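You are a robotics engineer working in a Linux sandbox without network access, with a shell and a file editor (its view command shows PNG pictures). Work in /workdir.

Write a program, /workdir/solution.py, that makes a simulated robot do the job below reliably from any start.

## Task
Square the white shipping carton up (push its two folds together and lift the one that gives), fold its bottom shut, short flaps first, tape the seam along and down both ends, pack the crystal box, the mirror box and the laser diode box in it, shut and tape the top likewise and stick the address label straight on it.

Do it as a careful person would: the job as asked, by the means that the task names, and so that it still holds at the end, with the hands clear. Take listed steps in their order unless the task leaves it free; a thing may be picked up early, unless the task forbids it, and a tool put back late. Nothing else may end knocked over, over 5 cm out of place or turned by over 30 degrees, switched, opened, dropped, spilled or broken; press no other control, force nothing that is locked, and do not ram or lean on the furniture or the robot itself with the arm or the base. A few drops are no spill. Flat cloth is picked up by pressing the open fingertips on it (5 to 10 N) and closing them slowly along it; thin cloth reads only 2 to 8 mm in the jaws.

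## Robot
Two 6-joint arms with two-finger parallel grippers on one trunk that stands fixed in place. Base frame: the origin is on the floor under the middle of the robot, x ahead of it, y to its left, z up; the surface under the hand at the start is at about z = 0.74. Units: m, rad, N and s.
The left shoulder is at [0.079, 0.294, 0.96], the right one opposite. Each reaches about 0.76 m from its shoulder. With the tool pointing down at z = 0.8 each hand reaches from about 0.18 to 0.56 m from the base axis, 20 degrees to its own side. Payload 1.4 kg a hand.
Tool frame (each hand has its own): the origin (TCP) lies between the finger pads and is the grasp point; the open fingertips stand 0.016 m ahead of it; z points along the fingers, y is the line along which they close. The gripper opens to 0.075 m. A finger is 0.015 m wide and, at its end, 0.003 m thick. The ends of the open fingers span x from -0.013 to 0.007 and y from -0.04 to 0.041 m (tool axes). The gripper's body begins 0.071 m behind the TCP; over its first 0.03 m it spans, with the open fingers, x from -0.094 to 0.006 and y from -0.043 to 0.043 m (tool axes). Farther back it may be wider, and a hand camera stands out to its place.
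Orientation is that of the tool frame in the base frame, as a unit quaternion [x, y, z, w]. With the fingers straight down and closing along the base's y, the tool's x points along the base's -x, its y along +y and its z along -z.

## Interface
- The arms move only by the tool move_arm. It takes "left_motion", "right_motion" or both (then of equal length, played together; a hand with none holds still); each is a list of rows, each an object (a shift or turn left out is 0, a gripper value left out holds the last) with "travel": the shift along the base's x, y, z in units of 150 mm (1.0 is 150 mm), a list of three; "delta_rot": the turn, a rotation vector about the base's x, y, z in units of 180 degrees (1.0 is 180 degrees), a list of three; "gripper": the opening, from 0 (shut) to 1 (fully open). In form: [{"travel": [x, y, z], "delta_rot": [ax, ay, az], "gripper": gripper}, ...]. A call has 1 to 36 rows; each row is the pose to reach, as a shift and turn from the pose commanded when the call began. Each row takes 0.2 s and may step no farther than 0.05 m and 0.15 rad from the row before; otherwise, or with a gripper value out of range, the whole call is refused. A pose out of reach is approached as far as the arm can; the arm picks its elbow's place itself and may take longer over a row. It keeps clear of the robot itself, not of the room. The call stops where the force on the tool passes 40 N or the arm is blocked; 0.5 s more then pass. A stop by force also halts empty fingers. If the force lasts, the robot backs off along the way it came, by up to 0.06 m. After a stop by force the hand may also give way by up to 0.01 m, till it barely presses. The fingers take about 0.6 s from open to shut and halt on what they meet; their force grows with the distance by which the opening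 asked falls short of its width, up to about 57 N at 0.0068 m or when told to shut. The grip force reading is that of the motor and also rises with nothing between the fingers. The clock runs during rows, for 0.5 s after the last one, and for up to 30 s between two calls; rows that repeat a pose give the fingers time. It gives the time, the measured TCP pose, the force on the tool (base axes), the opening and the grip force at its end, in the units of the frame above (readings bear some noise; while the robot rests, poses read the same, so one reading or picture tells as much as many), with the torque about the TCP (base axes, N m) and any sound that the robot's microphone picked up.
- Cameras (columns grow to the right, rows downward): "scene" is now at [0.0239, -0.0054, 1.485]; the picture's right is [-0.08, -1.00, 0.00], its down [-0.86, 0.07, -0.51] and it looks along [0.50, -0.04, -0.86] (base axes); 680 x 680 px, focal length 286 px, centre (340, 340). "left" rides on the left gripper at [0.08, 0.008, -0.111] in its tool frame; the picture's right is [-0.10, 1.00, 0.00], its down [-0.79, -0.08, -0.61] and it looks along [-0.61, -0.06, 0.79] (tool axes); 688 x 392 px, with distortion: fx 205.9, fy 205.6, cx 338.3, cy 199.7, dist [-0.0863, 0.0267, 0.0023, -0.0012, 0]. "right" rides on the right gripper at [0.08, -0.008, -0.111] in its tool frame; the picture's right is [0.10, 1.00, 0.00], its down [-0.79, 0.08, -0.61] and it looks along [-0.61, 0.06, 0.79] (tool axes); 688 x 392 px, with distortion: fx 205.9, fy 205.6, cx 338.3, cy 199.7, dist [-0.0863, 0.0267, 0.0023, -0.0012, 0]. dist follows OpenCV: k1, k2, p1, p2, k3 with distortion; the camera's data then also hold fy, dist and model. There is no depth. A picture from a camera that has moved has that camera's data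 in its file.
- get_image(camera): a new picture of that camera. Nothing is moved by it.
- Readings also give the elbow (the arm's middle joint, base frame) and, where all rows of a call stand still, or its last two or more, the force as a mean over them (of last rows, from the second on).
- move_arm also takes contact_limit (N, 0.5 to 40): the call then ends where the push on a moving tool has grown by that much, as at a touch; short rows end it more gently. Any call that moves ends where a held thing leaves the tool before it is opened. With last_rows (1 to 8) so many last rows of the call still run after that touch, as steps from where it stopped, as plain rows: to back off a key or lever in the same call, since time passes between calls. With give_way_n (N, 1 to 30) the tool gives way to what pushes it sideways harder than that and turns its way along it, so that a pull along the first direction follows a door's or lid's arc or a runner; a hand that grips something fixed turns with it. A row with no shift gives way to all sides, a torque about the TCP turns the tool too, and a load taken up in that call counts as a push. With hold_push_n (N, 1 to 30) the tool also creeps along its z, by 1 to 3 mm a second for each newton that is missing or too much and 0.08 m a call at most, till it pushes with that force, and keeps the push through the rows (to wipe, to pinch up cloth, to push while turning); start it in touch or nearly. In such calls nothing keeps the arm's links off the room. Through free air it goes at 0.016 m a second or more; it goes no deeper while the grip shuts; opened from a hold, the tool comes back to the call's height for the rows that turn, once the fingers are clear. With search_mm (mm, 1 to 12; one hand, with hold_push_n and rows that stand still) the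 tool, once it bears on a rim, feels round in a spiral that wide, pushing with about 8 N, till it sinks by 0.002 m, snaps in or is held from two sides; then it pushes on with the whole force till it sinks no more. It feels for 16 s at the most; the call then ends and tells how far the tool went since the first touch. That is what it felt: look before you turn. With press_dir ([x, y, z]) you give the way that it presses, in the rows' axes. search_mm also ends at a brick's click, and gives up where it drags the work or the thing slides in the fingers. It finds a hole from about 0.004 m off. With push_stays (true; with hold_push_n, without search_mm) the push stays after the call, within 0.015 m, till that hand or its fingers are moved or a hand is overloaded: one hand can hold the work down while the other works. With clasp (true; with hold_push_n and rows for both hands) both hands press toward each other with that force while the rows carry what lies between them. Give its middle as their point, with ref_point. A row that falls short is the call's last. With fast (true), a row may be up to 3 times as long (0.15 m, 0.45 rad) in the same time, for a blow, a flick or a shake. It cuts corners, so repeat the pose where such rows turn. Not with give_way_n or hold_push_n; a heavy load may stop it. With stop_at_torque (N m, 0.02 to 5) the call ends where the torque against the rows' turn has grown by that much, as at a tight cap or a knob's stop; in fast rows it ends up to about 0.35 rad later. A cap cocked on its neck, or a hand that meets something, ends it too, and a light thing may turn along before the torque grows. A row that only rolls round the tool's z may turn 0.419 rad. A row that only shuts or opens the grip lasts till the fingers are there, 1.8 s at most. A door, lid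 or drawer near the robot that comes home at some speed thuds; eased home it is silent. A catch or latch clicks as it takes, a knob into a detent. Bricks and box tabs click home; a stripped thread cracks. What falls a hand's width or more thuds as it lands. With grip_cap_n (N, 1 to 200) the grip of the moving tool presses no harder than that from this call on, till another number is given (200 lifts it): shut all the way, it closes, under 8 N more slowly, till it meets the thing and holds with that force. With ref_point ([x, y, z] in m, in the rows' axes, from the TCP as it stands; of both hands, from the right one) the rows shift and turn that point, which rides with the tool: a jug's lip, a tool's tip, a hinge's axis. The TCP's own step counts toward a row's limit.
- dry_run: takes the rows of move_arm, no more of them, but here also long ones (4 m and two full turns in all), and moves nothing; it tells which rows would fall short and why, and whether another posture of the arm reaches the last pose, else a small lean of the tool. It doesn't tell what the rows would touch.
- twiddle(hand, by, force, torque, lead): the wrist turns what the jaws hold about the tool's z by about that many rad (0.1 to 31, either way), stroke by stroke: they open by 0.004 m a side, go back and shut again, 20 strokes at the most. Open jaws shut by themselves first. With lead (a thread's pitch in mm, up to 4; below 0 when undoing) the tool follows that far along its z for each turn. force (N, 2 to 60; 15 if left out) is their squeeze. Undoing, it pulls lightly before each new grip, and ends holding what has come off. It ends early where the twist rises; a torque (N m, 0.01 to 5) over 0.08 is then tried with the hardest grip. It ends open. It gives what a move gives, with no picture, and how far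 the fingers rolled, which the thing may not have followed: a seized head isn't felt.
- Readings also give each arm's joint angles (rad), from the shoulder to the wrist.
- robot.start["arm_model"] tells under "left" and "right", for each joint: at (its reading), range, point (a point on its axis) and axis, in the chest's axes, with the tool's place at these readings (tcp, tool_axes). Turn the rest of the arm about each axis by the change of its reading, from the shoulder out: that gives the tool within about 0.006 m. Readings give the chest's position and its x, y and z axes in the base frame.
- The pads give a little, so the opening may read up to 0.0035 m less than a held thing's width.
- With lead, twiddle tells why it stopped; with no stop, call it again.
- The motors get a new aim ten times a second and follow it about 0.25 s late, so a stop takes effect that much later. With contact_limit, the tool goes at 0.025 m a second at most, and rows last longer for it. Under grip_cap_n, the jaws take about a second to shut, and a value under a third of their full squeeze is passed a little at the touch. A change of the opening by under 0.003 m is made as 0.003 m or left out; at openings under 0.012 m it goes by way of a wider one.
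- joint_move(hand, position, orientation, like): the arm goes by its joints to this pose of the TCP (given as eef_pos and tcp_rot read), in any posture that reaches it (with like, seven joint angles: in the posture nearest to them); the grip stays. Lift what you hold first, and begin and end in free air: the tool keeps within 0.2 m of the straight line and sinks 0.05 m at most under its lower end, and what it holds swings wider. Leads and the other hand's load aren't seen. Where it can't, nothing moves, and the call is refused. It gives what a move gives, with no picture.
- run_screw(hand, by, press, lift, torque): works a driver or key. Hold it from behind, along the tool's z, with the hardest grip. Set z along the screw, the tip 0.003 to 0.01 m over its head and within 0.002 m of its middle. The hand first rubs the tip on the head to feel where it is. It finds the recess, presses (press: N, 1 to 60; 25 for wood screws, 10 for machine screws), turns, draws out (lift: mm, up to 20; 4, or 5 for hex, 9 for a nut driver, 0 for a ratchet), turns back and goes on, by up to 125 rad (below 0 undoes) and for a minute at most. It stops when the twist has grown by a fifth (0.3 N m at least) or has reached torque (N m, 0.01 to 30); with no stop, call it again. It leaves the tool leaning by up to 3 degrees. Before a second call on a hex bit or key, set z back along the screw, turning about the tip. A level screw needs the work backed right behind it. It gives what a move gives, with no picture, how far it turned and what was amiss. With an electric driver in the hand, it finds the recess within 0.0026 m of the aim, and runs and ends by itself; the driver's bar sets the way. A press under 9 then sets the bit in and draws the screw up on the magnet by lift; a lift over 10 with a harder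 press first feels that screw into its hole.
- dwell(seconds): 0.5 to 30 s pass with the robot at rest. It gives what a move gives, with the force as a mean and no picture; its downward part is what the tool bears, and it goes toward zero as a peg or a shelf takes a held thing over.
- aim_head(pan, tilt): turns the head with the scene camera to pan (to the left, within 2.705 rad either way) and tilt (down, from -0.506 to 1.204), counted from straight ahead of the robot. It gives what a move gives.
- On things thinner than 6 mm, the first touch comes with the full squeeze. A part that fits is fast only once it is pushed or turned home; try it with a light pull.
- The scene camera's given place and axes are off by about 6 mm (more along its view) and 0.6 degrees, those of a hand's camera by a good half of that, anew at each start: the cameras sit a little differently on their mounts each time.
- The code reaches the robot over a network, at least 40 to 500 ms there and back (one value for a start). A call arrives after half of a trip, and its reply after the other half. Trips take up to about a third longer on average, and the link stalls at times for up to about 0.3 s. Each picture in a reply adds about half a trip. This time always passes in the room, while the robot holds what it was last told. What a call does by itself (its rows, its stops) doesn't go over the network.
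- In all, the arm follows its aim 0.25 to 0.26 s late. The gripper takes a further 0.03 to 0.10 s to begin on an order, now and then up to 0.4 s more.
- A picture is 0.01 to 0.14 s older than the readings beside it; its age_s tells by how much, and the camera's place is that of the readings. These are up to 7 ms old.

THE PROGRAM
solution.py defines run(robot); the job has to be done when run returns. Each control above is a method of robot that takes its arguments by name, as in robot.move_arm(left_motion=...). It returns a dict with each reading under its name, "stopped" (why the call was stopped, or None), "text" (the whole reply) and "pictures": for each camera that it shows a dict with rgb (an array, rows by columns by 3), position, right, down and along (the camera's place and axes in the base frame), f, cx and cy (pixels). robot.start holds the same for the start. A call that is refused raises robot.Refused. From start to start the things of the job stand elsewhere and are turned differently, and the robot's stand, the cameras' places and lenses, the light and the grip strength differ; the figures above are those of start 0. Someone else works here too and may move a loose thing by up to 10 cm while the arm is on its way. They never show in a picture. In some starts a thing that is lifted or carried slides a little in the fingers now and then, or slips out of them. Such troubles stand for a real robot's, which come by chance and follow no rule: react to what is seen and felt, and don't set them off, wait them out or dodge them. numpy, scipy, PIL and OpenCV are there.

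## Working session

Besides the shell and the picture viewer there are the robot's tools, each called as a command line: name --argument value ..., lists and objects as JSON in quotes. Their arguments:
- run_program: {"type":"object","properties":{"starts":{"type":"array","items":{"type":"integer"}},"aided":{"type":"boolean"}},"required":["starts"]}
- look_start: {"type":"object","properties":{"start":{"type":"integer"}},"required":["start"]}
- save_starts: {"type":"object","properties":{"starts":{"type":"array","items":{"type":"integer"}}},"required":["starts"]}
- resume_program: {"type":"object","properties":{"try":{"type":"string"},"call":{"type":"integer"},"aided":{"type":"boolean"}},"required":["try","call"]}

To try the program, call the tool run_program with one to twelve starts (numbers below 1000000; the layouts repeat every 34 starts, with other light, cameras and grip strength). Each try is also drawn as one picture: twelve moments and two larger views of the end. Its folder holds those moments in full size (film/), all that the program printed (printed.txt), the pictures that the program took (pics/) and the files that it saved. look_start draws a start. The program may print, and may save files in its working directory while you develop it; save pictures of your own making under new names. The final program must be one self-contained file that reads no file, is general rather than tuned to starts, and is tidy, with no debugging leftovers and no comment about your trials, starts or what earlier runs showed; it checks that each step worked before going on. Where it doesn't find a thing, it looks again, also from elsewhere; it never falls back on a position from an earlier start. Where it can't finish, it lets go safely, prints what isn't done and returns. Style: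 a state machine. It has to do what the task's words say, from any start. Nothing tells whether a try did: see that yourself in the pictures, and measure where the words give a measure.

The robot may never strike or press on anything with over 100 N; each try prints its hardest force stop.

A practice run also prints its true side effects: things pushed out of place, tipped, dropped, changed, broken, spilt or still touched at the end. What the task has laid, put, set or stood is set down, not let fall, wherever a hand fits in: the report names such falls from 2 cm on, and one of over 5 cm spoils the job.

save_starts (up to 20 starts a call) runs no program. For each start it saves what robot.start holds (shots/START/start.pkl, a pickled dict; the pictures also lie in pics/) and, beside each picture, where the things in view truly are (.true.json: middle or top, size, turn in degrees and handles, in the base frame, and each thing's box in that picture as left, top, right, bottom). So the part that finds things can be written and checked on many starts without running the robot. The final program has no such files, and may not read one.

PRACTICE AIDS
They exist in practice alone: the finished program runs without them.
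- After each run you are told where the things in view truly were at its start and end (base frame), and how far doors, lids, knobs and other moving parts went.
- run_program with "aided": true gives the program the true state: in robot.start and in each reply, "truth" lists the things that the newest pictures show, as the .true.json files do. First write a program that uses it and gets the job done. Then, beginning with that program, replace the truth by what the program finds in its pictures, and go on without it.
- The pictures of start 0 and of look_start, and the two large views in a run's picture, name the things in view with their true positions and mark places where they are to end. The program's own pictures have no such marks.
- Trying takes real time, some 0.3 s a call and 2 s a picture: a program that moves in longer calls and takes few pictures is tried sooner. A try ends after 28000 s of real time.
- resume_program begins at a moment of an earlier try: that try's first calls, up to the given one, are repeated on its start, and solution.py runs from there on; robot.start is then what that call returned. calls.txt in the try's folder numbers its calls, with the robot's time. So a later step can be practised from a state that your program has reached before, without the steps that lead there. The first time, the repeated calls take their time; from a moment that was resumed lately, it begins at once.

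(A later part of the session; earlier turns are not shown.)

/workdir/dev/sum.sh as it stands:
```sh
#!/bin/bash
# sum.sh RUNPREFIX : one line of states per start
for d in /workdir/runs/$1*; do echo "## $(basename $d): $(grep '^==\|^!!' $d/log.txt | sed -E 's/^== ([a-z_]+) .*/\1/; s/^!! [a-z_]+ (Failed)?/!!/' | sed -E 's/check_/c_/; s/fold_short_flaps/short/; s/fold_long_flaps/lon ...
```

run_program --starts '[82,126,42,43,44,47]' --aided true

```text
start 82: the program ran to its end; ended at 1467 s after 663 calls; force stops 0; side effects: none; picture: runs/111_start82/film.png
truly, at the start (base frame, m): white shipping carton middle [0.347, -0.098, 0.742], turned -78.0 degrees; crystal box middle [0.295, 0.219, 0.757], turned 78.0 degrees; white shipping carton inside top [0.303, -0.107, 0.818], turned -78.0 degrees; mirror box middle [0.384, 0.075, 0.757], turned -153.0 degrees; laser diode box middle [0.225, 0.036, 0.755], turned -24.0 degrees; address label middle [0.535, 0.155, 0.815], turned -97.0 degrees; white shipping carton back wall middle [0.377, -0.245, 0.751], turned to 178.0 degrees (shut 90.0, open 0.0); white shipping carton back bottom flap middle [0.29, -0.262, 0.751], turned to 0.0 degrees (shut 90.0, open 0.0); white shipping carton left wall middle [0.34, -0.063, 0.748], turned to 2.0 degrees (shut 90.0, open 0.0); white shipping carton back top flap middle [0.464, -0.227, 0.751], turned to 0.0 degrees (shut 90.0, open 0.0); white shipping carton front bottom flap middle [0.26, -0.115, 0.742], turned to 0.0 degrees (shut 90.0, open 0.0); white shipping carton left bottom flap middle [0.256, -0.08, 0.748], turned to 0.0 degrees (shut 90.0, open 0.0); white shipping carton front top flap middle [0.434, -0.08, 0.742], turned to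 0.0 degrees (shut 90.0, open 0.0); white shipping carton left top flap middle [0.423, -0.046, 0.748], turned to 0.0 degrees (shut 90.0, open 0.0); label feeder middle [0.561, 0.152, 0.777], turned -97.0 degrees; red tape gun middle [0.418, -0.451, 0.769], turned 5.0 degrees
truly, at the end (base frame, m): white shipping carton middle [0.514, -0.149, 0.792], turned -96.0 degrees; address label middle [0.47, -0.146, 0.845], turned 173.0 degrees; red tape gun middle [0.415, -0.453, 0.769], turned 4.0 degrees; white shipping carton right wall middle [0.427, -0.253, 0.792], turned to 89.9 degrees (shut 90.0, open 0.0); white shipping carton right top flap middle [0.431, -0.215, 0.839], turned to 89.8 degrees (shut 90.0, open 0.0); label feeder middle [0.561, 0.152, 0.777], turned -97.0 degrees; white shipping carton back top flap middle [0.399, -0.138, 0.843], turned to 90.1 degrees (shut 90.0, open 0.0); white shipping carton back wall middle [0.361, -0.134, 0.792], turned to 90.1 degrees (shut 90.0, open 0.0)
truly, parts that move: white shipping carton back wall turns from 90 (shut) to 0 (open) degrees: 178 at the start, 45 to 178 on the way, 90.1 at the end; white shipping carton back bottom flap turns from 90 (shut) to 0 (open) degrees: 0 at the start, -21.1 to 90.3 on the way, 90 at the end; white shipping carton left wall turns from 90 (shut) to 0 (open) degrees: 2 at the start, 2 to 135 on the way, 89.9 at the end; white shipping carton back top flap turns from 90 (shut) to 0 (open) degrees: 0 at the start, -20.2 to 90.3 on the way, 90.1 at the end; white shipping carton front bottom flap turns from 90 (shut) to 0 (open) degrees: 0 at the start, -1 to 90.3 on the way, 90 at the end; white shipping carton left bottom flap turns from 90 (shut) to 0 (open) degrees: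 0 at the start, -1.1 to 90.4 on the way, 89.7 at the end; white shipping carton front top flap turns from 90 (shut) to 0 (open) degrees: 0 at the start, -10.4 to 90.3 on the way, 90.1 at the end; white shipping carton left top flap turns from 90 (shut) to 0 (open) degrees: 0 at the start, -0.1 to 98.4 on the way, 89.8 at the end
The job is at its end.

start 126: the program ran to its end; ended at 1215 s after 637 calls; force stops 0; side effects: none; picture: runs/111_start126/film.png
truly, at the start (base frame, m): white shipping carton middle [0.319, 0.002, 0.742], turned -69.0 degrees; crystal box middle [0.339, 0.307, 0.757], turned 72.0 degrees; white shipping carton inside top [0.277, -0.013, 0.818], turned -69.0 degrees; mirror box middle [0.391, 0.2, 0.757], turned -175.0 degrees; laser diode box middle [0.228, 0.179, 0.755], turned 152.0 degrees; address label middle [0.49, 0.161, 0.815], turned -76.0 degrees; white shipping carton left bottom flap middle [0.227, 0.005, 0.748], turned to 0.0 degrees (shut 90.0, open 0.0); white shipping carton left wall middle [0.307, 0.035, 0.748], turned to 2.0 degrees (shut 90.0, open 0.0); white shipping carton front bottom flap middle [0.236, -0.029, 0.742], turned to 0.0 degrees (shut 90.0, open 0.0); white shipping carton left top flap middle [0.386, 0.065, 0.748], turned to 0.0 degrees (shut 90.0, open 0.0); white shipping carton back bottom flap middle [0.289, -0.169, 0.751], turned to 0.0 degrees (shut 90.0, open 0.0); white shipping carton back wall middle [0.372, -0.138, 0.751], turned to 178.0 degrees (shut 90.0, open 0.0); white shipping carton front top flap middle [0.402, 0.034, 0.742], turned to 0.0 degrees (shut 90.0, open 0.0); white shipping carton back top flap middle [0.455, -0.107, 0.751], turned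 to 0.0 degrees (shut 90.0, open 0.0); label feeder middle [0.516, 0.167, 0.777], turned -76.0 degrees
truly, at the end (base frame, m): white shipping carton middle [0.514, -0.149, 0.792], turned -95.0 degrees; crystal box middle [0.404, -0.17, 0.764], turned 173.0 degrees; white shipping carton inside top [0.438, -0.142, 0.748], turned -95.0 degrees; mirror box middle [0.451, -0.082, 0.765], turned -96.0 degrees; laser diode box middle [0.461, -0.149, 0.76], turned 177.0 degrees; address label middle [0.49, 0.161, 0.815], turned -76.0 degrees; red tape gun middle [0.344, -0.577, 0.767], turned 124.0 degrees; white shipping carton right wall middle [0.428, -0.253, 0.792], turned to 90.9 degrees (shut 90.0, open 0.0); white shipping carton right top flap middle [0.432, -0.215, 0.839], turned to 89.9 degrees (shut 90.0, open 0.0); label feeder middle [0.516, 0.167, 0.777], turned -76.0 degrees; white shipping carton back top flap middle [0.399, -0.137, 0.843], turned to 90.2 degrees (shut 90.0, open 0.0); white shipping carton back wall middle [0.361, -0.133, 0.792], turned to 89.1 degrees (shut 90.0, open 0.0); white shipping carton left wall middle [0.448, -0.03, 0.792], turned to 90.9 degrees (shut 90.0, open 0.0)
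truly, parts that move: white shipping carton left bottom flap turns from 90 (shut) to 0 (open) degrees: 0 at the start, -0.9 to 94.1 on the way, 89.7 at the end; white shipping carton left wall turns from 90 (shut) to 0 (open) degrees: 2 at the start, 2 to 135 on the way, 90.9 at the end; white shipping carton front bottom flap turns from 90 (shut) to 0 (open) degrees: 0 at the start, -1.2 to 90.3 on the way, 90 at the end; white shipping carton left top flap turns from 90 (shut) to 0 (open) degrees: 0 at the start, 0 to 96.2 on the way, 89.9 at the end; white shipping carton back bottom flap turns from 90 (shut) to 0 (open) degrees: 0 at the start, -22.2 to 90.3 on the way, 90 at the end; white shipping carton back wall turns from 90 (shut) to 0 (open) degrees: 178 at the start, 45 to 178 on the way, 89.1 at the end; white shipping carton front top flap turns from 90 (shut) to 0 (open) degrees: 0 at the start, -10.5 to 90.3 on the way, 90.2 at the end; white shipping carton back top flap turns from 90 (shut) to 0 (open) degrees: 0 at the start, -20.9 to 90.3 on the way, 90.2 at the end
tape: the arm was stopped (stopped in row 26 (right hand): the held thing left the tool; the commanded pose is now the measured one)
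tape: the tape gun is not to be seen
tape: the tape gun is not to be seen
tape: the tape gun is not to be seen
Not done: tape (top) and all that follows it.

start 42: the program ran to its end; ended at 289 s after 186 calls; force stops 4, the hardest at 40 N; side effects: none; picture: runs/111_start42/film.png
truly, at the start (base frame, m): white shipping carton middle [0.451, -0.086, 0.742], turned -88.0 degrees; crystal box middle [0.419, 0.29, 0.757], turned -51.0 degrees; white shipping carton inside top [0.407, -0.088, 0.818], turned -88.0 degrees; mirror box middle [0.345, 0.068, 0.757], turned -61.0 degrees; laser diode box middle [0.363, 0.187, 0.755], turned -13.0 degrees; address label middle [0.552, 0.12, 0.815], turned -83.0 degrees; white shipping carton front bottom flap middle [0.362, -0.089, 0.742], turned to 0.0 degrees (shut 90.0, open 0.0); white shipping carton left bottom flap middle [0.365, -0.054, 0.748], turned to 0.0 degrees (shut 90.0, open 0.0); white shipping carton back bottom flap middle [0.368, -0.239, 0.751], turned to 0.0 degrees (shut 90.0, open 0.0); white shipping carton left wall middle [0.45, -0.051, 0.748], turned to 2.0 degrees (shut 90.0, open 0.0); white shipping carton back wall middle [0.457, -0.236, 0.751], turned to 178.0 degrees (shut 90.0, open 0.0); label feeder middle [0.578, 0.123, 0.777], turned -83.0 degrees; white shipping carton left top flap middle [0.535, -0.047, 0.748], turned to 0.0 degrees (shut 90.0, open 0.0); white shipping carton front top flap middle [0.54, -0.082, 0.742], turned to 0.0 degrees (shut 90.0, open 0.0); white shipping carton back top flap middle [0.546, -0.232, 0.751], turned to 0.0 degrees (shut 90.0, open 0.0)
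truly, at the end (base frame, m): white shipping carton middle [0.413, -0.097, 0.742], turned -91.0 degrees; crystal box middle [0.419, 0.29, 0.757], turned -51.0 degrees; white shipping carton inside top [0.369, -0.097, 0.819], turned -91.0 degrees; mirror box middle [0.323, 0.33, 0.757], turned -83.0 degrees; laser diode box middle [0.363, 0.187, 0.755], turned -13.0 degrees; address label middle [0.553, 0.12, 0.815], turned -83.0 degrees; red tape gun middle [0.275, -0.565, 0.769], turned 178.0 degrees; white shipping carton right bottom flap middle [0.326, -0.282, 0.745], turned to 0.3 degrees (shut 90.0, open 0.0); white shipping carton back bottom flap middle [0.323, -0.246, 0.751], turned to 0.1 degrees (shut 90.0, open 0.0); white shipping carton back wall middle [0.412, -0.247, 0.751], turned to 178.0 degrees (shut 90.0, open 0.0); white shipping carton back top flap middle [0.501, -0.248, 0.751], turned to 0.5 degrees (shut 90.0, open 0.0)
truly, parts that move: white shipping carton front bottom flap turns from 90 (shut) to 0 (open) degrees: 0 at the start, 0 to 1.8 on the way, -0 at the end; white shipping carton left bottom flap turns from 90 (shut) to 0 (open) degrees: 0 at the start, -0.9 to 0.4 on the way, 0.4 at the end; white shipping carton back bottom flap turns from 90 (shut) to 0 (open) degrees: 0 at the start, 0 to 0.1 on the way, 0.1 at the end; white shipping carton left wall turns from 90 (shut) to 0 (open) degrees: 2 at the start, 2 to 18.6 on the way, 2 at the end; white shipping carton back wall turns from 90 (shut) to 0 (open) degrees: 178 at the start, 161.4 to 178 on the way, 178 at the end; white shipping carton left top flap turns from 90 (shut) to 0 (open) degrees: 0 at the start, 0 to 0.1 on the way, 0.1 at the end; white shipping carton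 front top flap turns from 90 (shut) to 0 (open) degrees: 0 at the start, 0 to 0.3 on the way, 0.2 at the end; white shipping carton back top flap turns from 90 (shut) to 0 (open) degrees: 0 at the start, 0 to 0.5 on the way, 0.5 at the end
square_up: the arm was stopped (stopped in row 8 (left hand): the force on the tool passed its limit at 40 N (the readings are from after the stop); the commanded pose is now the measured one)
square_up: the fold did not give
ease_off: the arm was stopped (stopped in row 7 (left hand): the force on the tool passed its limit at 40 N (the readings are from after the stop); the commanded pose is now the measured one)
square_up: the arm was stopped (stopped in row 10 (left hand): the force on the tool passed its limit at 40 N (the readings are from after the stop); the commanded pose is now the measured one)
square_up: the arm was stopped (stopped in row 9 (left hand): the force on the tool passed its limit at 40 N (the readings are from after the stop); the commanded pose is now the measured one)
Not done: slide_flat (bottom) and all that follows it.

start 43: the program ran to its end; ended at 1289 s after 656 calls; force stops 0; side effects: none; picture: runs/111_start43/film.png
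truly, at the start (base frame, m): white shipping carton middle [0.322, 0.006, 0.742], turned -84.0 degrees; crystal box middle [0.35, 0.255, 0.757], turned -124.0 degrees; white shipping carton inside top [0.277, 0.002, 0.818], turned -84.0 degrees; mirror box middle [0.541, 0.343, 0.757], turned -179.0 degrees; laser diode box middle [0.259, 0.192, 0.755], turned 9.0 degrees; address label middle [0.448, 0.225, 0.815], turned -89.0 degrees; white shipping carton left bottom flap middle [0.234, 0.033, 0.748], turned to 0.0 degrees (shut 90.0, open 0.0); white shipping carton left wall middle [0.318, 0.041, 0.748], turned to 2.0 degrees (shut 90.0, open 0.0); white shipping carton front bottom flap middle [0.233, -0.002, 0.742], turned to 0.0 degrees (shut 90.0, open 0.0); label feeder middle [0.474, 0.225, 0.777], turned -89.0 degrees; white shipping carton left top flap middle [0.403, 0.049, 0.748], turned to 0.0 degrees (shut 90.0, open 0.0); white shipping carton back wall middle [0.336, -0.143, 0.751], turned to 178.0 degrees (shut 90.0, open 0.0); white shipping carton back bottom flap middle [0.248, -0.152, 0.751], turned to 0.0 degrees (shut 90.0, open 0.0); white shipping carton front top flap middle [0.41, 0.015, 0.742], turned to 0.0 degrees (shut 90.0, open 0.0); white shipping carton back top flap middle [0.425, -0.134, 0.751], turned to 0.0 degrees (shut 90.0, open 0.0); leaflet middle [0.702, -0.011, 0.873], turned -98.0 degrees
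truly, at the end (base frame, m): white shipping carton middle [0.514, -0.144, 0.792], turned -95.0 degrees; address label middle [0.464, -0.141, 0.845], turned 176.0 degrees; label feeder middle [0.474, 0.225, 0.777], turned -89.0 degrees; red tape gun middle [0.434, -0.372, 0.769], turned 1.0 degrees; white shipping carton right wall middle [0.427, -0.247, 0.792], turned to 90.7 degrees (shut 90.0, open 0.0); white shipping carton right top flap middle [0.431, -0.209, 0.839], turned to 89.8 degrees (shut 90.0, open 0.0); white shipping carton back top flap middle [0.399, -0.131, 0.843], turned to 90.1 degrees (shut 90.0, open 0.0); white shipping carton back wall middle [0.361, -0.128, 0.792], turned to 89.3 degrees (shut 90.0, open 0.0)
truly, parts that move: white shipping carton left bottom flap turns from 90 (shut) to 0 (open) degrees: 0 at the start, -0.6 to 91 on the way, 89.7 at the end; white shipping carton left wall turns from 90 (shut) to 0 (open) degrees: 2 at the start, 2 to 135 on the way, 90.7 at the end; white shipping carton front bottom flap turns from 90 (shut) to 0 (open) degrees: 0 at the start, -1.3 to 90.3 on the way, 90 at the end; white shipping carton left top flap turns from 90 (shut) to 0 (open) degrees: 0 at the start, 0 to 97 on the way, 89.8 at the end; white shipping carton back wall turns from 90 (shut) to 0 (open) degrees: 178 at the start, 45 to 178 on the way, 89.3 at the end; white shipping carton back bottom flap turns from 90 (shut) to 0 (open) degrees: 0 at the start, -21.5 to 90.3 on the way, 90 at the end; white shipping carton front top flap turns from 90 (shut) to 0 (open) degrees: 0 at the start, -10.1 to 90.3 on the way, 90.1 at the end; white shipping carton back top flap turns from 90 (shut) to 0 (open) degrees: 0 at the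 start, -21.1 to 90.3 on the way, 90.1 at the end
pack: the crystal box is not in the fingers
The job is at its end.

start 44: the program ran to its end; ended at 1304 s after 632 calls; force stops 0; side effects: none; picture: runs/111_start44/film.png
truly, at the start (base frame, m): white shipping carton middle [0.446, -0.045, 0.742], turned -84.0 degrees; crystal box middle [0.46, 0.283, 0.757], turned -68.0 degrees; white shipping carton inside top [0.401, -0.05, 0.818], turned -84.0 degrees; mirror box middle [0.451, 0.17, 0.757], turned 85.0 degrees; laser diode box middle [0.358, 0.2, 0.755], turned -74.0 degrees; address label middle [0.586, 0.17, 0.815], turned -65.0 degrees; white shipping carton left bottom flap middle [0.357, -0.019, 0.748], turned to 0.0 degrees (shut 90.0, open 0.0); white shipping carton front bottom flap middle [0.357, -0.054, 0.742], turned to 0.0 degrees (shut 90.0, open 0.0); white shipping carton left wall middle [0.442, -0.01, 0.748], turned to 2.0 degrees (shut 90.0, open 0.0); white shipping carton back bottom flap middle [0.374, -0.203, 0.751], turned to 0.0 degrees (shut 90.0, open 0.0); white shipping carton back wall middle [0.462, -0.194, 0.751], turned to 178.0 degrees (shut 90.0, open 0.0); white shipping carton left top flap middle [0.526, -0.001, 0.748], turned to 0.0 degrees (shut 90.0, open 0.0); white shipping carton front top flap middle [0.534, -0.035, 0.742], turned to 0.0 degrees (shut 90.0, open 0.0); white shipping carton back top flap middle [0.55, -0.184, 0.751], turned to 0.0 degrees (shut 90.0, open 0.0); label feeder middle [0.61, 0.181, 0.777], turned -65.0 degrees
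truly, at the end (base frame, m): white shipping carton middle [0.516, -0.142, 0.792], turned -96.0 degrees; address label middle [0.462, -0.138, 0.845], turned 175.0 degrees; white shipping carton right wall middle [0.427, -0.245, 0.792], turned to 89.1 degrees (shut 90.0, open 0.0); white shipping carton right top flap middle [0.43, -0.207, 0.839], turned to 89.8 degrees (shut 90.0, open 0.0); white shipping carton back top flap middle [0.401, -0.131, 0.843], turned to 90.1 degrees (shut 90.0, open 0.0); red tape gun middle [0.548, -0.394, 0.769], turned 10.0 degrees; white shipping carton back wall middle [0.363, -0.127, 0.792], turned to 90.9 degrees (shut 90.0, open 0.0); white shipping carton left wall middle [0.451, -0.023, 0.792], turned to 89.1 degrees (shut 90.0, open 0.0)
truly, parts that move: white shipping carton left bottom flap turns from 90 (shut) to 0 (open) degrees: 0 at the start, -0.8 to 98.1 on the way, 89.7 at the end; white shipping carton front bottom flap turns from 90 (shut) to 0 (open) degrees: 0 at the start, -1.8 to 90.3 on the way, 90 at the end; white shipping carton left wall turns from 90 (shut) to 0 (open) degrees: 2 at the start, 2 to 135 on the way, 89.1 at the end; white shipping carton back bottom flap turns from 90 (shut) to 0 (open) degrees: 0 at the start, -21.1 to 90.3 on the way, 90 at the end; white shipping carton back wall turns from 90 (shut) to 0 (open) degrees: 178 at the start, 45 to 178 on the way, 90.9 at the end; white shipping carton left top flap turns from 90 (shut) to 0 (open) degrees: 0 at the start, 0 to 98.8 on the way, 89.8 at the end; white shipping carton front top flap turns from 90 (shut) to 0 (open) degrees: 0 at the start, -10.3 to 90.3 on the way, 90.2 at the end; white shipping carton back top flap turns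 from 90 (shut) to 0 (open) degrees: 0 at the start, -20.3 to 90.3 on the way, 90.1 at the end
The job is at its end.

start 47: the program ran to its end; ended at 1272 s after 651 calls; force stops 0; side effects: none; picture: runs/111_start47/film.png
truly, at the start (base frame, m): crystal box middle [0.395, 0.212, 0.757], turned -114.0 degrees; white shipping carton inside top [0.458, -0.101, 0.818], turned -76.0 degrees; mirror box middle [0.485, 0.128, 0.757], turned 23.0 degrees; laser diode box middle [0.336, 0.063, 0.755], turned -13.0 degrees; address label middle [0.593, 0.132, 0.815], turned -111.0 degrees; white shipping carton left bottom flap middle [0.411, -0.076, 0.748], turned to 0.0 degrees (shut 90.0, open 0.0); white shipping carton front bottom flap middle [0.415, -0.111, 0.742], turned to 0.0 degrees (shut 90.0, open 0.0); white shipping carton left wall middle [0.494, -0.056, 0.748], turned to 2.0 degrees (shut 90.0, open 0.0); white shipping carton back bottom flap middle [0.45, -0.257, 0.751], turned to 0.0 degrees (shut 90.0, open 0.0); label feeder middle [0.617, 0.123, 0.777], turned -111.0 degrees; white shipping carton back wall middle [0.537, -0.236, 0.751], turned to 178.0 degrees (shut 90.0, open 0.0); white shipping carton left top flap middle [0.576, -0.037, 0.748], turned to 0.0 degrees (shut 90.0, open 0.0); white shipping carton front top flap middle [0.588, -0.07, 0.742], turned to 0.0 degrees (shut 90.0, open 0.0)
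truly, at the end (base frame, m): white shipping carton middle [0.515, -0.147, 0.792], turned -95.0 degrees; address label middle [0.462, -0.142, 0.845], turned 176.0 degrees; white shipping carton right wall middle [0.428, -0.252, 0.792], turned to 89.3 degrees (shut 90.0, open 0.0); white shipping carton right top flap middle [0.431, -0.214, 0.839], turned to 89.8 degrees (shut 90.0, open 0.0); red tape gun middle [0.521, -0.5, 0.769], turned -6.0 degrees; white shipping carton back top flap middle [0.4, -0.138, 0.843], turned to 90.1 degrees (shut 90.0, open 0.0); white shipping carton back wall middle [0.362, -0.135, 0.792], turned to 90.7 degrees (shut 90.0, open 0.0)
truly, parts that move: white shipping carton left bottom flap turns from 90 (shut) to 0 (open) degrees: 0 at the start, -0.6 to 99.3 on the way, 89.7 at the end; white shipping carton front bottom flap turns from 90 (shut) to 0 (open) degrees: 0 at the start, -0.6 to 90.3 on the way, 90 at the end; white shipping carton left wall turns from 90 (shut) to 0 (open) degrees: 2 at the start, 2 to 135 on the way, 89.4 at the end; white shipping carton back bottom flap turns from 90 (shut) to 0 (open) degrees: 0 at the start, -20.3 to 90.3 on the way, 90 at the end; white shipping carton back wall turns from 90 (shut) to 0 (open) degrees: 178 at the start, 45 to 178 on the way, 90.7 at the end; white shipping carton left top flap turns from 90 (shut) to 0 (open) degrees: 0 at the start, -0.1 to 100.5 on the way, 89.8 at the end; white shipping carton front top flap turns from 90 (shut) to 0 (open) degrees: 0 at the start, -10.4 to 90.3 on the way, 90.1 at the end; white shipping carton back top flap turns from 90 (shut) to 0 (open) degrees: 0 at the start, -19.3 to 90.3 on the way, 90.1 at the end
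tape: the arm was stopped (stopped in row 32 (right hand): the held thing left the tool; the commanded pose is now the measured one)
tape: the arm was stopped (stopped in row 32 (right hand): the held thing left the tool; the commanded pose is now the measured one)
The job is at its end.
```

```bash
cd /workdir; dev/sum.sh 111
```

```text
## 111_start126:  START c_square stand_up c_standing short long TAPED TIPPED PACKED short long tape c_tape turnx3 tape !!('the arm was stopped (stopped in row 26 (right hand): the held thin c_tape tape !!('the tape gun is not to be seen') c_tape tape !!('the tape gun is not to be seen') c_tape tape !!('the tape gun is not to be seen') c_tape
taped 1.00 1.00; taped 1.00 1.00; taped 1.00 1.00; taped 0.17 0.00; taped 0.17 0.00; taped 0.17 0.00; taped 0.17 0.00; 
## 111_start42:  survey make_roomx2 turn_gun slide_flatx2 square_up !!('the arm was stopped (stopped in row 8 (left hand): the force on th c_square slide_flatx2 square_up !!('the fold did not give') c_square slide_flatx2 square_up !!('the arm was stopped (stopped in row 10 (left hand): the force on t c_square slide_flat square_up !!('the arm was stopped (stopped in row 9 (left hand): the force on th c_square slide_flat

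## 111_start43:  START c_square stand_up c_standing short long TAPED TIPPED pack !!('the crystal box is not in the fingers') c_packing PACKED short long TAPED FINISHED
taped 1.00 1.00; taped 1.00 1.00; taped 1.00 1.00; taped 1.00 1.00; askew 2.04 0.00; 
## 111_start44:  START c_square stand_up c_standing short long TAPED TIPPED PACKED short long TAPED FINISHED
taped 1.00 1.00; taped 1.00 1.00; taped 1.00 1.00; taped 1.00 1.00; askew 0.72 0.00; 
## 111_start47:  survey make_roomx2 turn_gun slide_flatx2 square_up c_square stand_up c_standing short long tape c_tape turnx3 tape !!('the arm was stopped (stopped in row 32 (right hand): the held thin c_tape TIPPED PACKED short long tape c_tape turnx3 tape !!('the arm was stopped (stopped in row 32 (right hand): the held thin c_tape FINISHED
taped 1.00 1.00; taped 1.00 1.00; taped 1.00 1.00; taped 1.00 1.00; askew 0.65 0.00; 
## 111_start82:  survey make_roomx3 turn_gun slide_flatx2 square_up c_square stand_up c_standing short long TAPED TIPPED PACKED short long TAPED FINISHED
taped 1.00 1.00; taped 1.00 1.00; taped 1.00 1.00; taped 1.00 1.00; askew -1.54 0.00; 
```

```bash
cd /workdir; cat dev/lg.sh; grep -n "== square_up" -A14 runs/111_start42/log.txt | cut -c1-260 | head -60; tail -1 runs/111_start42/log.txt
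```

```text
#!/bin/bash
# lg.sh run from-state [nlines] [nth]   (consecutive lines of one caller are cut to the last; ALL=1 keeps them)
f=$(ls -d /workdir/runs/$1 | tail -1)/log.txt
n=$(grep -n "^== $2" $f | sed -n "${4:-1}p" | cut -d: -f1)
tail -n +${n:-1} $f | grep -v " home:" | awk -v all=$ALL '{k=($2 ~ /^\[/)?$3:NR; if(NR>1&&(k!=pk||all))print pl; pk=k; pl=$0} END{print pl}' | head -${3:-40} | sed -E 's/ +/ /g; s/, /,/g; s/([[,(-])0\./\1./g; s/ \[[0-9]+\] [a-z_]+:/ :/; s/<[a-z_]+:[0-9]+//; s/ a[0-4] / /g; s/ m[2-9][0-9]//g; s/ t0 / /' | cut -c1-170
69:== square_up bottom call 76 t 108 | C[0.417, -0.096, 0.742] y-89 t0 rz0.744 w2
70-  ? find_flat (0.418,-0.168,1.5) T(0.417,-0.096,1.0)
71-  78 [112] square_up:1169 l e[-4,5,-6] a2 F[1,-1,-1] g0 m36 r e[-1,1,0] a1 F[0,0,0] g75 m32   | C[0.417, -0.096, 0.742] y-89 t0 rz0.744 w2
72-  79 [114] square_up:1170 l e[-5,6,-6] a2 F[1,-2,-2] g0 m34 r e[2,0,2] a1 F[0,0,-1] g75 m42   | C[0.417, -0.096, 0.742] y-89 t0 rz0.744 w2
73-  80 [115] square_up:1171 l e[-4,5,6] a1 F[7,-11,-15] g0 m35 r e[2,0,2] a0 F[0,0,-1] g75 m42   | C[0.417, -0.096, 0.742] y-89 t0 rz0.744 w2
74-  81 [118] square_up:1173 l e[-4,5,0] a1 F[4,-6,-8] g0 m34 r e[3,-17,1] a3 F[0,3,0] g75 m35   | C[0.416, -0.081, 0.742] y-89 t0 rz0.744 w2
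75-  82 [120] square_up:1175 l e[-4,2,2] a1 F[3,-11,-7] g0 m34 r e[2,1,-1] a1 F[0,6,0] g75 m37   | C[0.417, -0.081, 0.751] y-89 t4 rz0.768 w2
76-  83 [122] square_up:1175 l e[0,0,0] a0 F[0,0,0] g0 m34 r e[0,0,0] a0 F[0,0,0] g75 m40  stopped in row 8 (left hand): the force on the tool passed its limit at 40 N (the readings are from after the stop); the commanded pose is now the measured one | C[0.416
77-!! square_up Failed('the arm was stopped (stopped in row 8 (left hand): the force on the tool passed its limit at 40 N (the readings are from after the stop); the commanded pose is now the measured one)')
78-  84 [123] ease_off:860<recover:1586 r e[-1,9,1] a3 F[0,-1,0] g75 m40   | C[0.414, -0.086, 0.743] y-90 t0 rz0.744 w2
79-  85 [124] ease_off:863<recover:1586 r e[-1,9,1] a3 F[0,-1,0] g75 m40   | C[0.411, -0.089, 0.743] y-92 t1 w2
80-  86 [126] ease_off:865<recover:1586 r e[-6,9,-4] a4 F[0,-2,2] g75 m29   | C[0.408, -0.091, 0.744] y-95 t1 rz0.743 w2
81-  87 [128] home:814<recover:1586 r e[-4,9,-1] a4 F[0,-1,1] g75 m12   | C[0.406, -0.092, 0.744] y-96 t1 rz0.743 w2
82-  88 [129] ease_off:860<recover:1586 l e[1,-1,2] a1 F[0,0,0] g0 m33   | C[0.405, -0.093, 0.745] y-96 t2 rz0.743 w2
83-  89 [130] ease_off:863<recover:1586 l e[0,-1,2] a1 F[0,-1,-1] g12 m33   | C[0.404, -0.099, 0.748] y-97 t3 rz0.743 w3
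--
104:== square_up bottom call 107 t 154 | C[0.414, -0.097, 0.742] y-90 t0 rz0.744 w2
105-  ? find_flat (0.414,-0.169,0.7) T(0.414,-0.097,0.0)
106-  109 [158] square_up:1169 l e[-2,4,-2] a1 F[1,-2,-3] g0 m36 r e[-3,3,1] a0 F[0,0,-1] g75 m33   | C[0.414, -0.097, 0.742] y-90 t0 rz0.744 w2
107-  110 [160] square_up:1170 l e[-5,4,-3] a2 F[2,-3,-4] g0 m34 r e[0,2,3] a1 F[0,0,-2] g75 m42   | C[0.414, -0.097, 0.742] y-90 t0 rz0.744 w2
108-  111 [161] square_up:1171 l e[-4,3,6] a1 F[6,-9,-13] g0 m35 r e[0,2,3] a1 F[0,0,-2] g75 m42   | C[0.414, -0.097, 0.742] y-90 t0 rz0.744 w2
109-  112 [164] square_up:1173 l e[-4,3,1] a1 F[3,-4,-6] g0 m34 r e[1,-19,1] a4 F[0,3,0] g75 m34   | C[0.413, -0.084, 0.742] y-89 t0 rz0.744 w2
110-  113 [166] square_up:1175 l e[-4,0,2] a2 F[3,-10,-5] g0 m34 r e[1,-1,0] a1 F[0,7,0] g75 m37   | C[0.414, -0.084, 0.751] y-89 t5 rz0.768 w2
111-  114 [168] square_up:1175 l e[-7,-4,5] a4 F[3,-22,-5] g0 m34 LAG114 r e[8,11,14] a6 F[0,17,-7] g75 m37 LAG108   | C[0.415, -0.083, 0.743] y-87 t2 rz0.767 w19
112-  115 [171] square_up:1175 l e[33,5,-3] a7 F[-16,6,19] g0 m34 LAG64 r e[24,-53,-6] a14 F[-3,17,8] g75 m36 LAG106   | C[0.433, -0.09, 0.742] y-99 t0 rz0.745 w2
113-  116 [173] square_up:1176 l e[51,9,-6] a10 F[-28,19,32] g0 m34 LAG59 r e[30,-103,-12] a26 F[-5,20,14] g75 m32 LAG108   | C[0.443, -0.09, 0.742] y-104 t0 rz0.744 w2
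114-  117 [176] square_up:1178 l e[60,9,-7] a12 F[-35,25,39] g0 m34 LAG65 r e[75,-114,40] a35 F[-7,18,1] g75 m41 LAG143   | C[0.452, -0.089, 0.742] y-104 t0 rz0.744 w2
115-!! square_up Failed('the fold did not give')
116-  118 [180] ease_off:860<recover:1586 r e[34,-104,3] a28 F[-20,42,19] g75 m49 LAG110   | C[0.452, -0.089, 0.742] y-104 t0 rz0.744 w2
117-  119 [181] ease_off:863<recover:1586 r e[34,-104,3] a28 F[-20,42,19] g75 m49 LAG110   | C[0.452, -0.089, 0.742] y-104 t0 rz0.744 w2
118-  120 [184] ease_off:865<recover:1586 r e[37,-100,-13] a26 F[-2,24,4] g75 m31 LAG107   | C[0.453, -0.09, 0.742] y-104 t0 rz0.744 w2
--
140:== square_up bottom call 139 t 214 | C[0.417, -0.094, 0.742] y-91 t0 rz0.744 w2
141-  ? find_flat (0.416,-0.166,-0.3) T(0.417,-0.094,-1.0)
142-  141 [218] square_up:1169 l e[-3,5,-4] a2 F[1,-2,-3] g0 m37 r e[-2,0,1] a1 F[0,0,-1] g75 m33   | C[0.417, -0.094, 0.742] y-91 t0 rz0.744 w2
143-  142 [219] square_up:1170 l e[-5,5,-4] a2 F[2,-2,-3] g0 m35 r e[0,0,2] a0 F[0,0,-1] g75 m41   | C[0.417, -0.094, 0.742] y-91 t0 rz0.744 w2
144-  143 [221] square_up:1171 l e[-5,5,6] a1 F[7,-10,-14] g0 m36 r e[1,0,3] a0 F[0,0,-1] g75 m41   | C[0.417, -0.094, 0.742] y-91 t0 rz0.744 w2
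145-  144 [224] square_up:1173 l e[-5,5,0] a1 F[4,-6,-8] g0 m35 r e[2,-17,1] a3 F[0,3,0] g75 m33   | C[0.417, -0.08, 0.742] y-91 t0 rz0.744 w2
146-  145 [225] square_up:1175 l e[-4,2,2] a1 F[3,-11,-6] g0 m35 r e[1,2,0] a2 F[0,6,0] g75 m35   | C[0.418, -0.08, 0.742] y-91 t0 rz0.76 w14
147-  146 [228] square_up:1175 l e[0,0,0] a0 F[0,0,0] g0 m34 r e[0,0,0] a0 F[0,0,0] g75 m38  stopped in row 10 (left hand): the force on the tool passed its limit at 40 N (the readings are from after the stop); the commanded pose is now the measured one | C[0.
148-!! square_up Failed('the arm was stopped (stopped in row 10 (left hand): the force on the tool passed its limit at 40 N (the readings are from after the stop); the commanded pose is now the measured one)')
149-  147 [229] ease_off:860<recover:1586 r e[-1,7,1] a3 F[0,-1,0] g75 m38   | C[0.416, -0.083, 0.743] y-91 t1 rz0.744 w2
150-  148 [230] ease_off:863<recover:1586 r e[-1,8,1] a3 F[0,-1,0] g75 m38   | C[0.414, -0.085, 0.744] y-93 t1 rz0.743 w2
151-  149 [232] ease_off:865<recover:1586 r e[-4,11,-3] a3 F[0,-2,2] g75 m28   | C[0.411, -0.087, 0.744] y-95 t1 rz0.743 w2
152-  150 [235] home:814<recover:1586 r e[-2,12,-1] a3 F[0,-2,1] g75 m12   | C[0.41, -0.088, 0.745] y-96 t1 rz0.743 w2
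153-  151 [236] ease_off:860<recover:1586 l e[-3,-3,2] a1 F[1,0,-1] g0 m34   | C[0.408, -0.092, 0.745] y-95 t2 rz0.743 w2
154-  152 [237] ease_off:863<recover:1586 l e[-1,-4,3] a2 F[0,1,0] g12 m34   | C[0.407, -0.099, 0.748] y-96 t3 rz0.743 w3
--
160:== square_up bottom call 156 t 242 | C[0.407, -0.099, 0.742] y-96 t0 rz0.746 w3
161-  ? find_flat (0.401,-0.172,-5.0) T(0.407,-0.099,-6.0)
162-  158 [246] square_up:1169 l e[-4,5,-3] a2 F[2,-3,-4] g0 m39 r e[-1,0,3] a1 F[0,0,-2] g75 m34   | C[0.407, -0.099, 0.742] y-96 t0 rz0.746 w3
163-  159 [248] square_up:1170 l e[-4,6,-3] a2 F[2,-3,-4] g0 m37 r e[0,0,3] a0 F[0,0,-2] g75 m38   | C[0.407, -0.099, 0.742] y-96 t0 rz0.746 w3
164-  160 [249] square_up:1171 l e[-5,5,6] a1 F[6,-10,-14] g0 m38 r e[0,0,3] a0 F[0,0,-2] g75 m38   | C[0.407, -0.099, 0.742] y-96 t0 rz0.746 w3
165-  161 [252] square_up:1173 l e[-5,5,0] a1 F[3,-6,-8] g0 m38 r e[-1,-17,0] a3 F[0,3,0] g75 m30   | C[0.408, -0.086, 0.742] y-95 t0 rz0.745 w3
166-  162 [254] square_up:1175 l e[-5,3,2] a1 F[3,-12,-7] g0 m38 r e[1,3,0] a2 F[1,6,0] g75 m32   | C[0.409, -0.086, 0.742] y-95 t0 rz0.761 w14
167-  163 [256] square_up:1175 l e[0,0,0] a0 F[0,0,0] g0 m37 r e[0,0,0] a0 F[0,0,0] g75 m35  stopped in row 9 (left hand): the force on the tool passed its limit at 40 N (the readings are from after the stop); the commanded pose is now the measured one | C[0.4
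168-!! square_up Failed('the arm was stopped (stopped in row 9 (left hand): the force on the tool passed its limit at 40 N (the readings are from after the stop); the commanded pose is now the measured one)')
169-  164 [257] ease_off:860<recover:1586 r e[1,12,1] a4 F[0,-2,0] g75 m35   | C[0.409, -0.088, 0.743] y-95 t1 rz0.744 w2
170-  165 [258] ease_off:863<recover:1586 r e[1,12,1] a4 F[0,-2,0] g75 m35   | C[0.406, -0.09, 0.744] y-97 t1 w2
171-  166 [260] ease_off:865<recover:1586 r e[-4,16,-4] a5 F[0,-3,3] g75 m30   | C[0.403, -0.092, 0.744] y-99 t1 rz0.743 w3
END C[0.413, -0.097, 0.742] y-91 t0 rz0.744 w2 {'left': [0.2, 1.6, -0.2, 0.4, 0.2, 1.2, 2.9, -1.7, 7.1], 'right': [0.1, -0.9, 1.4, -0.3, -0.6, -0.5, 6.0, -0.6, -2.1]}
```

```bash
cd /workdir; grep -n "^!! tape" -B12 -A10 runs/111_start126/log.txt | cut -c1-250 | head -24; echo; grep -n "^!! tape" -B9 -A8 runs/111_start47/log.txt | cut -c1-250 | head -18
```

```text
619-  ? find_carton 0.103 shut False ('(0.438,-0.138,-5.2)', 90.0) T(0.590,-0.156,-5.0)
620-  539 [1057] take_brace:1324<tape:1385 l e[-2,0,-1] a0 F[0,0,0] g60 m35   | C[0.514, -0.149, 0.792] y-95 t90 w91 bat=90 let=90 rit=90 frt=90
621-  540 [1060] take_brace:1325<tape:1385 l e[-2,10,-10] a3 F[0,-2,-7] g60 m37   | C[0.514, -0.149, 0.792] y-95 t90 w91 bat=90 let=90 rit=90 frt=90
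622-  ? find_gun (0.395,-0.461,249.5) T(0.590,-0.156,-5.0)
623-  542 [1064] take:832<take_gun:1051 r e[-3,3,1] a1 F[0,-1,-1] g75 m33   | C[0.514, -0.149, 0.792] y-95 t90 w91 bat=90 let=90 rit=90 frt=90
624-  543 [1066] take:833<take_gun:1051 r e[-2,2,0] a1 F[0,-1,-1] g75 m34   | C[0.514, -0.149, 0.792] y-95 t90 w91 bat=90 let=90 rit=90 frt=90
625-  ? refine (0.395,-0.465,249.1) T(0.590,-0.156,-5.0)
626-  545 [1068] take:838<take_gun:1051 r e[0,2,2] a1 F[0,-1,-1] g52 m34   | C[0.514, -0.149, 0.792] y-95 t90 w91 bat=90 let=90 rit=90 frt=90
627-  546 [1070] take:839<take_gun:1051 r e[1,2,2] a1 F[0,-1,-1] g22 m34   | C[0.514, -0.149, 0.792] y-95 t90 w91 bat=90 let=90 rit=90 frt=90
628-  ? find_carton 0.103 shut False ('(0.438,-0.139,-5.2)', 90.0) T(0.590,-0.156,-5.0)
629-  548 [1071] tape:1392 r e[-6,0,-1] a2 F[0,-1,5] g22 m34 H[84,-17,32] gf53   | C[0.514, -0.149, 0.792] y-95 t90 w91 bat=90 let=90 rit=90 frt=90
630-  549 [1078] tape:1394 r e[0,0,0] a0 F[0,0,0] g0 m51 thud stopped in row 26 (right hand): the held thing left the tool; the commanded pose is now the measured one | C[0.514, -0.149, 0.792] y-95 t90 w91 bat=90 let=90 rit=90 frt=90
631:!! tape Failed('the arm was stopped (stopped in row 26 (right hand): the held thing left the tool; the commanded pose is now the measured one)')
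632-  550 [1078] ease_off:860<recover:1586 r e[0,0,0] a0 F[0,0,0] g0 m51   | C[0.514, -0.149, 0.792] y-95 t90 w91 bat=90 let=90 rit=90 frt=90
633-  551 [1080] ease_off:863<recover:1586 r e[0,0,0] a0 F[0,0,0] g12 m51   | C[0.514, -0.149, 0.792] y-95 t90 w91 bat=90 let=90 rit=90 frt=90
634-  552 [1082] ease_off:865<recover:1586 r e[-1,0,0] a0 F[0,0,0] g12 m45   | C[0.514, -0.149, 0.792] y-95 t90 w91 bat=90 let=90 rit=90 frt=90
635-  553 [1085] home:814<recover:1586 r e[2,1,2] a1 F[0,0,-2] g12 m16   | C[0.514, -0.149, 0.792] y-95 t90 w91 bat=90 let=90 rit=90 frt=90
636-  554 [1086] ease_off:860<recover:1586 l e[0,1,-1] a1 F[0,0,0] g60 m38   | C[0.514, -0.149, 0.792] y-95 t90 w91 bat=90 let=90 rit=90 frt=90
637-  555 [1087] ease_off:863<recover:1586 l e[1,1,-2] a1 F[0,0,0] g72 m38   | C[0.514, -0.149, 0.792] y-95 t90 w91 bat=90 let=90 rit=90 frt=90
638-  556 [1089] ease_off:865<recover:1586 l e[0,0,-9] a1 F[0,1,2] g72 m21   | C[0.514, -0.149, 0.792] y-95 t90 w91 bat=90 let=90 rit=90 frt=90
639-  557 [1092] home:814<recover:1586 l e[1,1,-3] a1 F[0,0,3] g72 m11   | C[0.514, -0.149, 0.792] y-95 t90 w91 bat=90 let=90 rit=90 frt=90
640-== check_tape top call 557 t 1092 | C[0.514, -0.149, 0.792] y-95 t90 w91 bat=90 let=90 rit=90 frt=90
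641-  ? find_carton 0.103 loose False ('(0.438,-0.139,-5.0)', 90.0) T(0.590,-0.156,-5.0)
--

329-  285 [522] roll:1370<tape:1402 l e[1,-1,-4] a0 F[0,-6,-7] g60 m42 r e[5,-2,9] a2 F[-2,8,3] g22 m41 LAG58 H[81,-23,18] gf60 rip  | C[0.496, -0.092, 0.866] y88 t90 w89 bab=90 leb=90 rib=90 frb=90
330-    roll [   0. -113.  -50.] 5.5 [4. 0. 2.] 11.0 [-11.  -2. -11.] rip
331-  286 [523] roll:1370<tape:1402 l e[1,-1,-4] a0 F[0,-6,-7] g60 m42 r e[5,-2,11] a2 F[-1,9,3] g22 m37 LAG58 H[81,-23,18] gf60   | C[0.496, -0.092, 0.866] y88 t90 w89 bab=90 leb=90 rib=90 frb=90
332-    roll [   0. -113.  -63.] 5.5 [2. 0. 2.] 11.0 [-13.  -2. -12.] 
333-  287 [524] roll:1370<tape:1402 l e[1,-1,-4] a0 F[0,-6,-7] g60 m42 r e[5,-2,11] a2 F[-1,9,2] g22 m35 LAG57 H[81,-23,18] gf59   | C[0.496, -0.092, 0.866] y88 t90 w89 bab=90 leb=90 rib=90 frb=90
334-    roll [   0. -113.  -73.] 5.5 [1. 0. 1.] 12.0 [-13.  -2. -13.] 
335-  288 [526] tape:1403 l e[2,3,-6] a2 F[0,1,-9] g60 m42 LAG52 r e[3,1,3] a1 F[-2,0,4] g22 m35 H[84,-15,19] gf60   | C[0.496, -0.092, 0.866] y88 t90 w89 bab=90 leb=90 rib=90 frb=90
336-  289 [528] tape:1404 r e[2,1,0] a1 F[-2,0,4] g22 m58 H[84,-16,18] gf60 snap  | C[0.496, -0.092, 0.866] y88 t90 w89 bab=90 leb=90 rib=90 frb=90
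337-  290 [536] put_back:869<tape:1405 r e[0,0,0] a0 F[0,0,0] g0 m38 H[58,-18,70] gf46  stopped in row 32 (right hand): the held thing left the tool; the commanded pose is now the measured one | C[0.495, -0.097, 0.866] y89 t90 w89 bab=90 leb=90 rib=9
338:!! tape Failed('the arm was stopped (stopped in row 32 (right hand): the held thing left the tool; the commanded pose is now the measured one)')
339-  291 [537] ease_off:860<recover:1586 r e[0,0,0] a0 F[0,0,0] g0 m38 H[58,-18,71] gf47   | C[0.495, -0.097, 0.866] y89 t90 w89 bab=90 leb=90 rib=90 frb=90
340-  292 [538] ease_off:863<recover:1586 r e[0,0,0] a0 F[0,0,0] g12 m38   | C[0.495, -0.097, 0.866] y89 t90 w89 bab=90 leb=90 rib=90 frb=90
341-  293 [541] ease_off:865<recover:1586 r e[-1,-1,-4] a1 F[0,1,1] g12 m26   | C[0.495, -0.097, 0.866] y89 t90 w89 bab=90 leb=90 rib=90 frb=90
342-  294 [544] home:814<recover:1586 r e[1,-2,0] a1 F[0,0,0] g12 m13   | C[0.495, -0.097, 0.866] y89 t90 w89 bab=90 leb=90 rib=90 frb=90
343-  295 [545] ease_off:860<recover:1586 l e[0,0,0] a0 F[0,0,0] g60 m42   | C[0.495, -0.097, 0.866] y89 t90 w89 bab=90 leb=90 rib=90 frb=90
344-  296 [547] ease_off:863<recover:1586 l e[1,2,-2] a1 F[0,0,0] g72 m42   | C[0.495, -0.097, 0.866] y89 t90 w89 bab=90 leb=90 rib=90 frb=90
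345-  297 [549] ease_off:865<recover:1586 l e[-1,3,-5] a2 F[0,0,1] g72 m18   | C[0.495, -0.097, 0.866] y89 t90 w89 bab=90 leb=90 rib=90 frb=90
346-  298 [551] home:814<recover:1586 l e[2,3,-5] a2 F[0,-1,4] g72 m12   | C[0.495, -0.097, 0.866] y89 t90 w89 bab=90 leb=90 rib=90 frb=90
```

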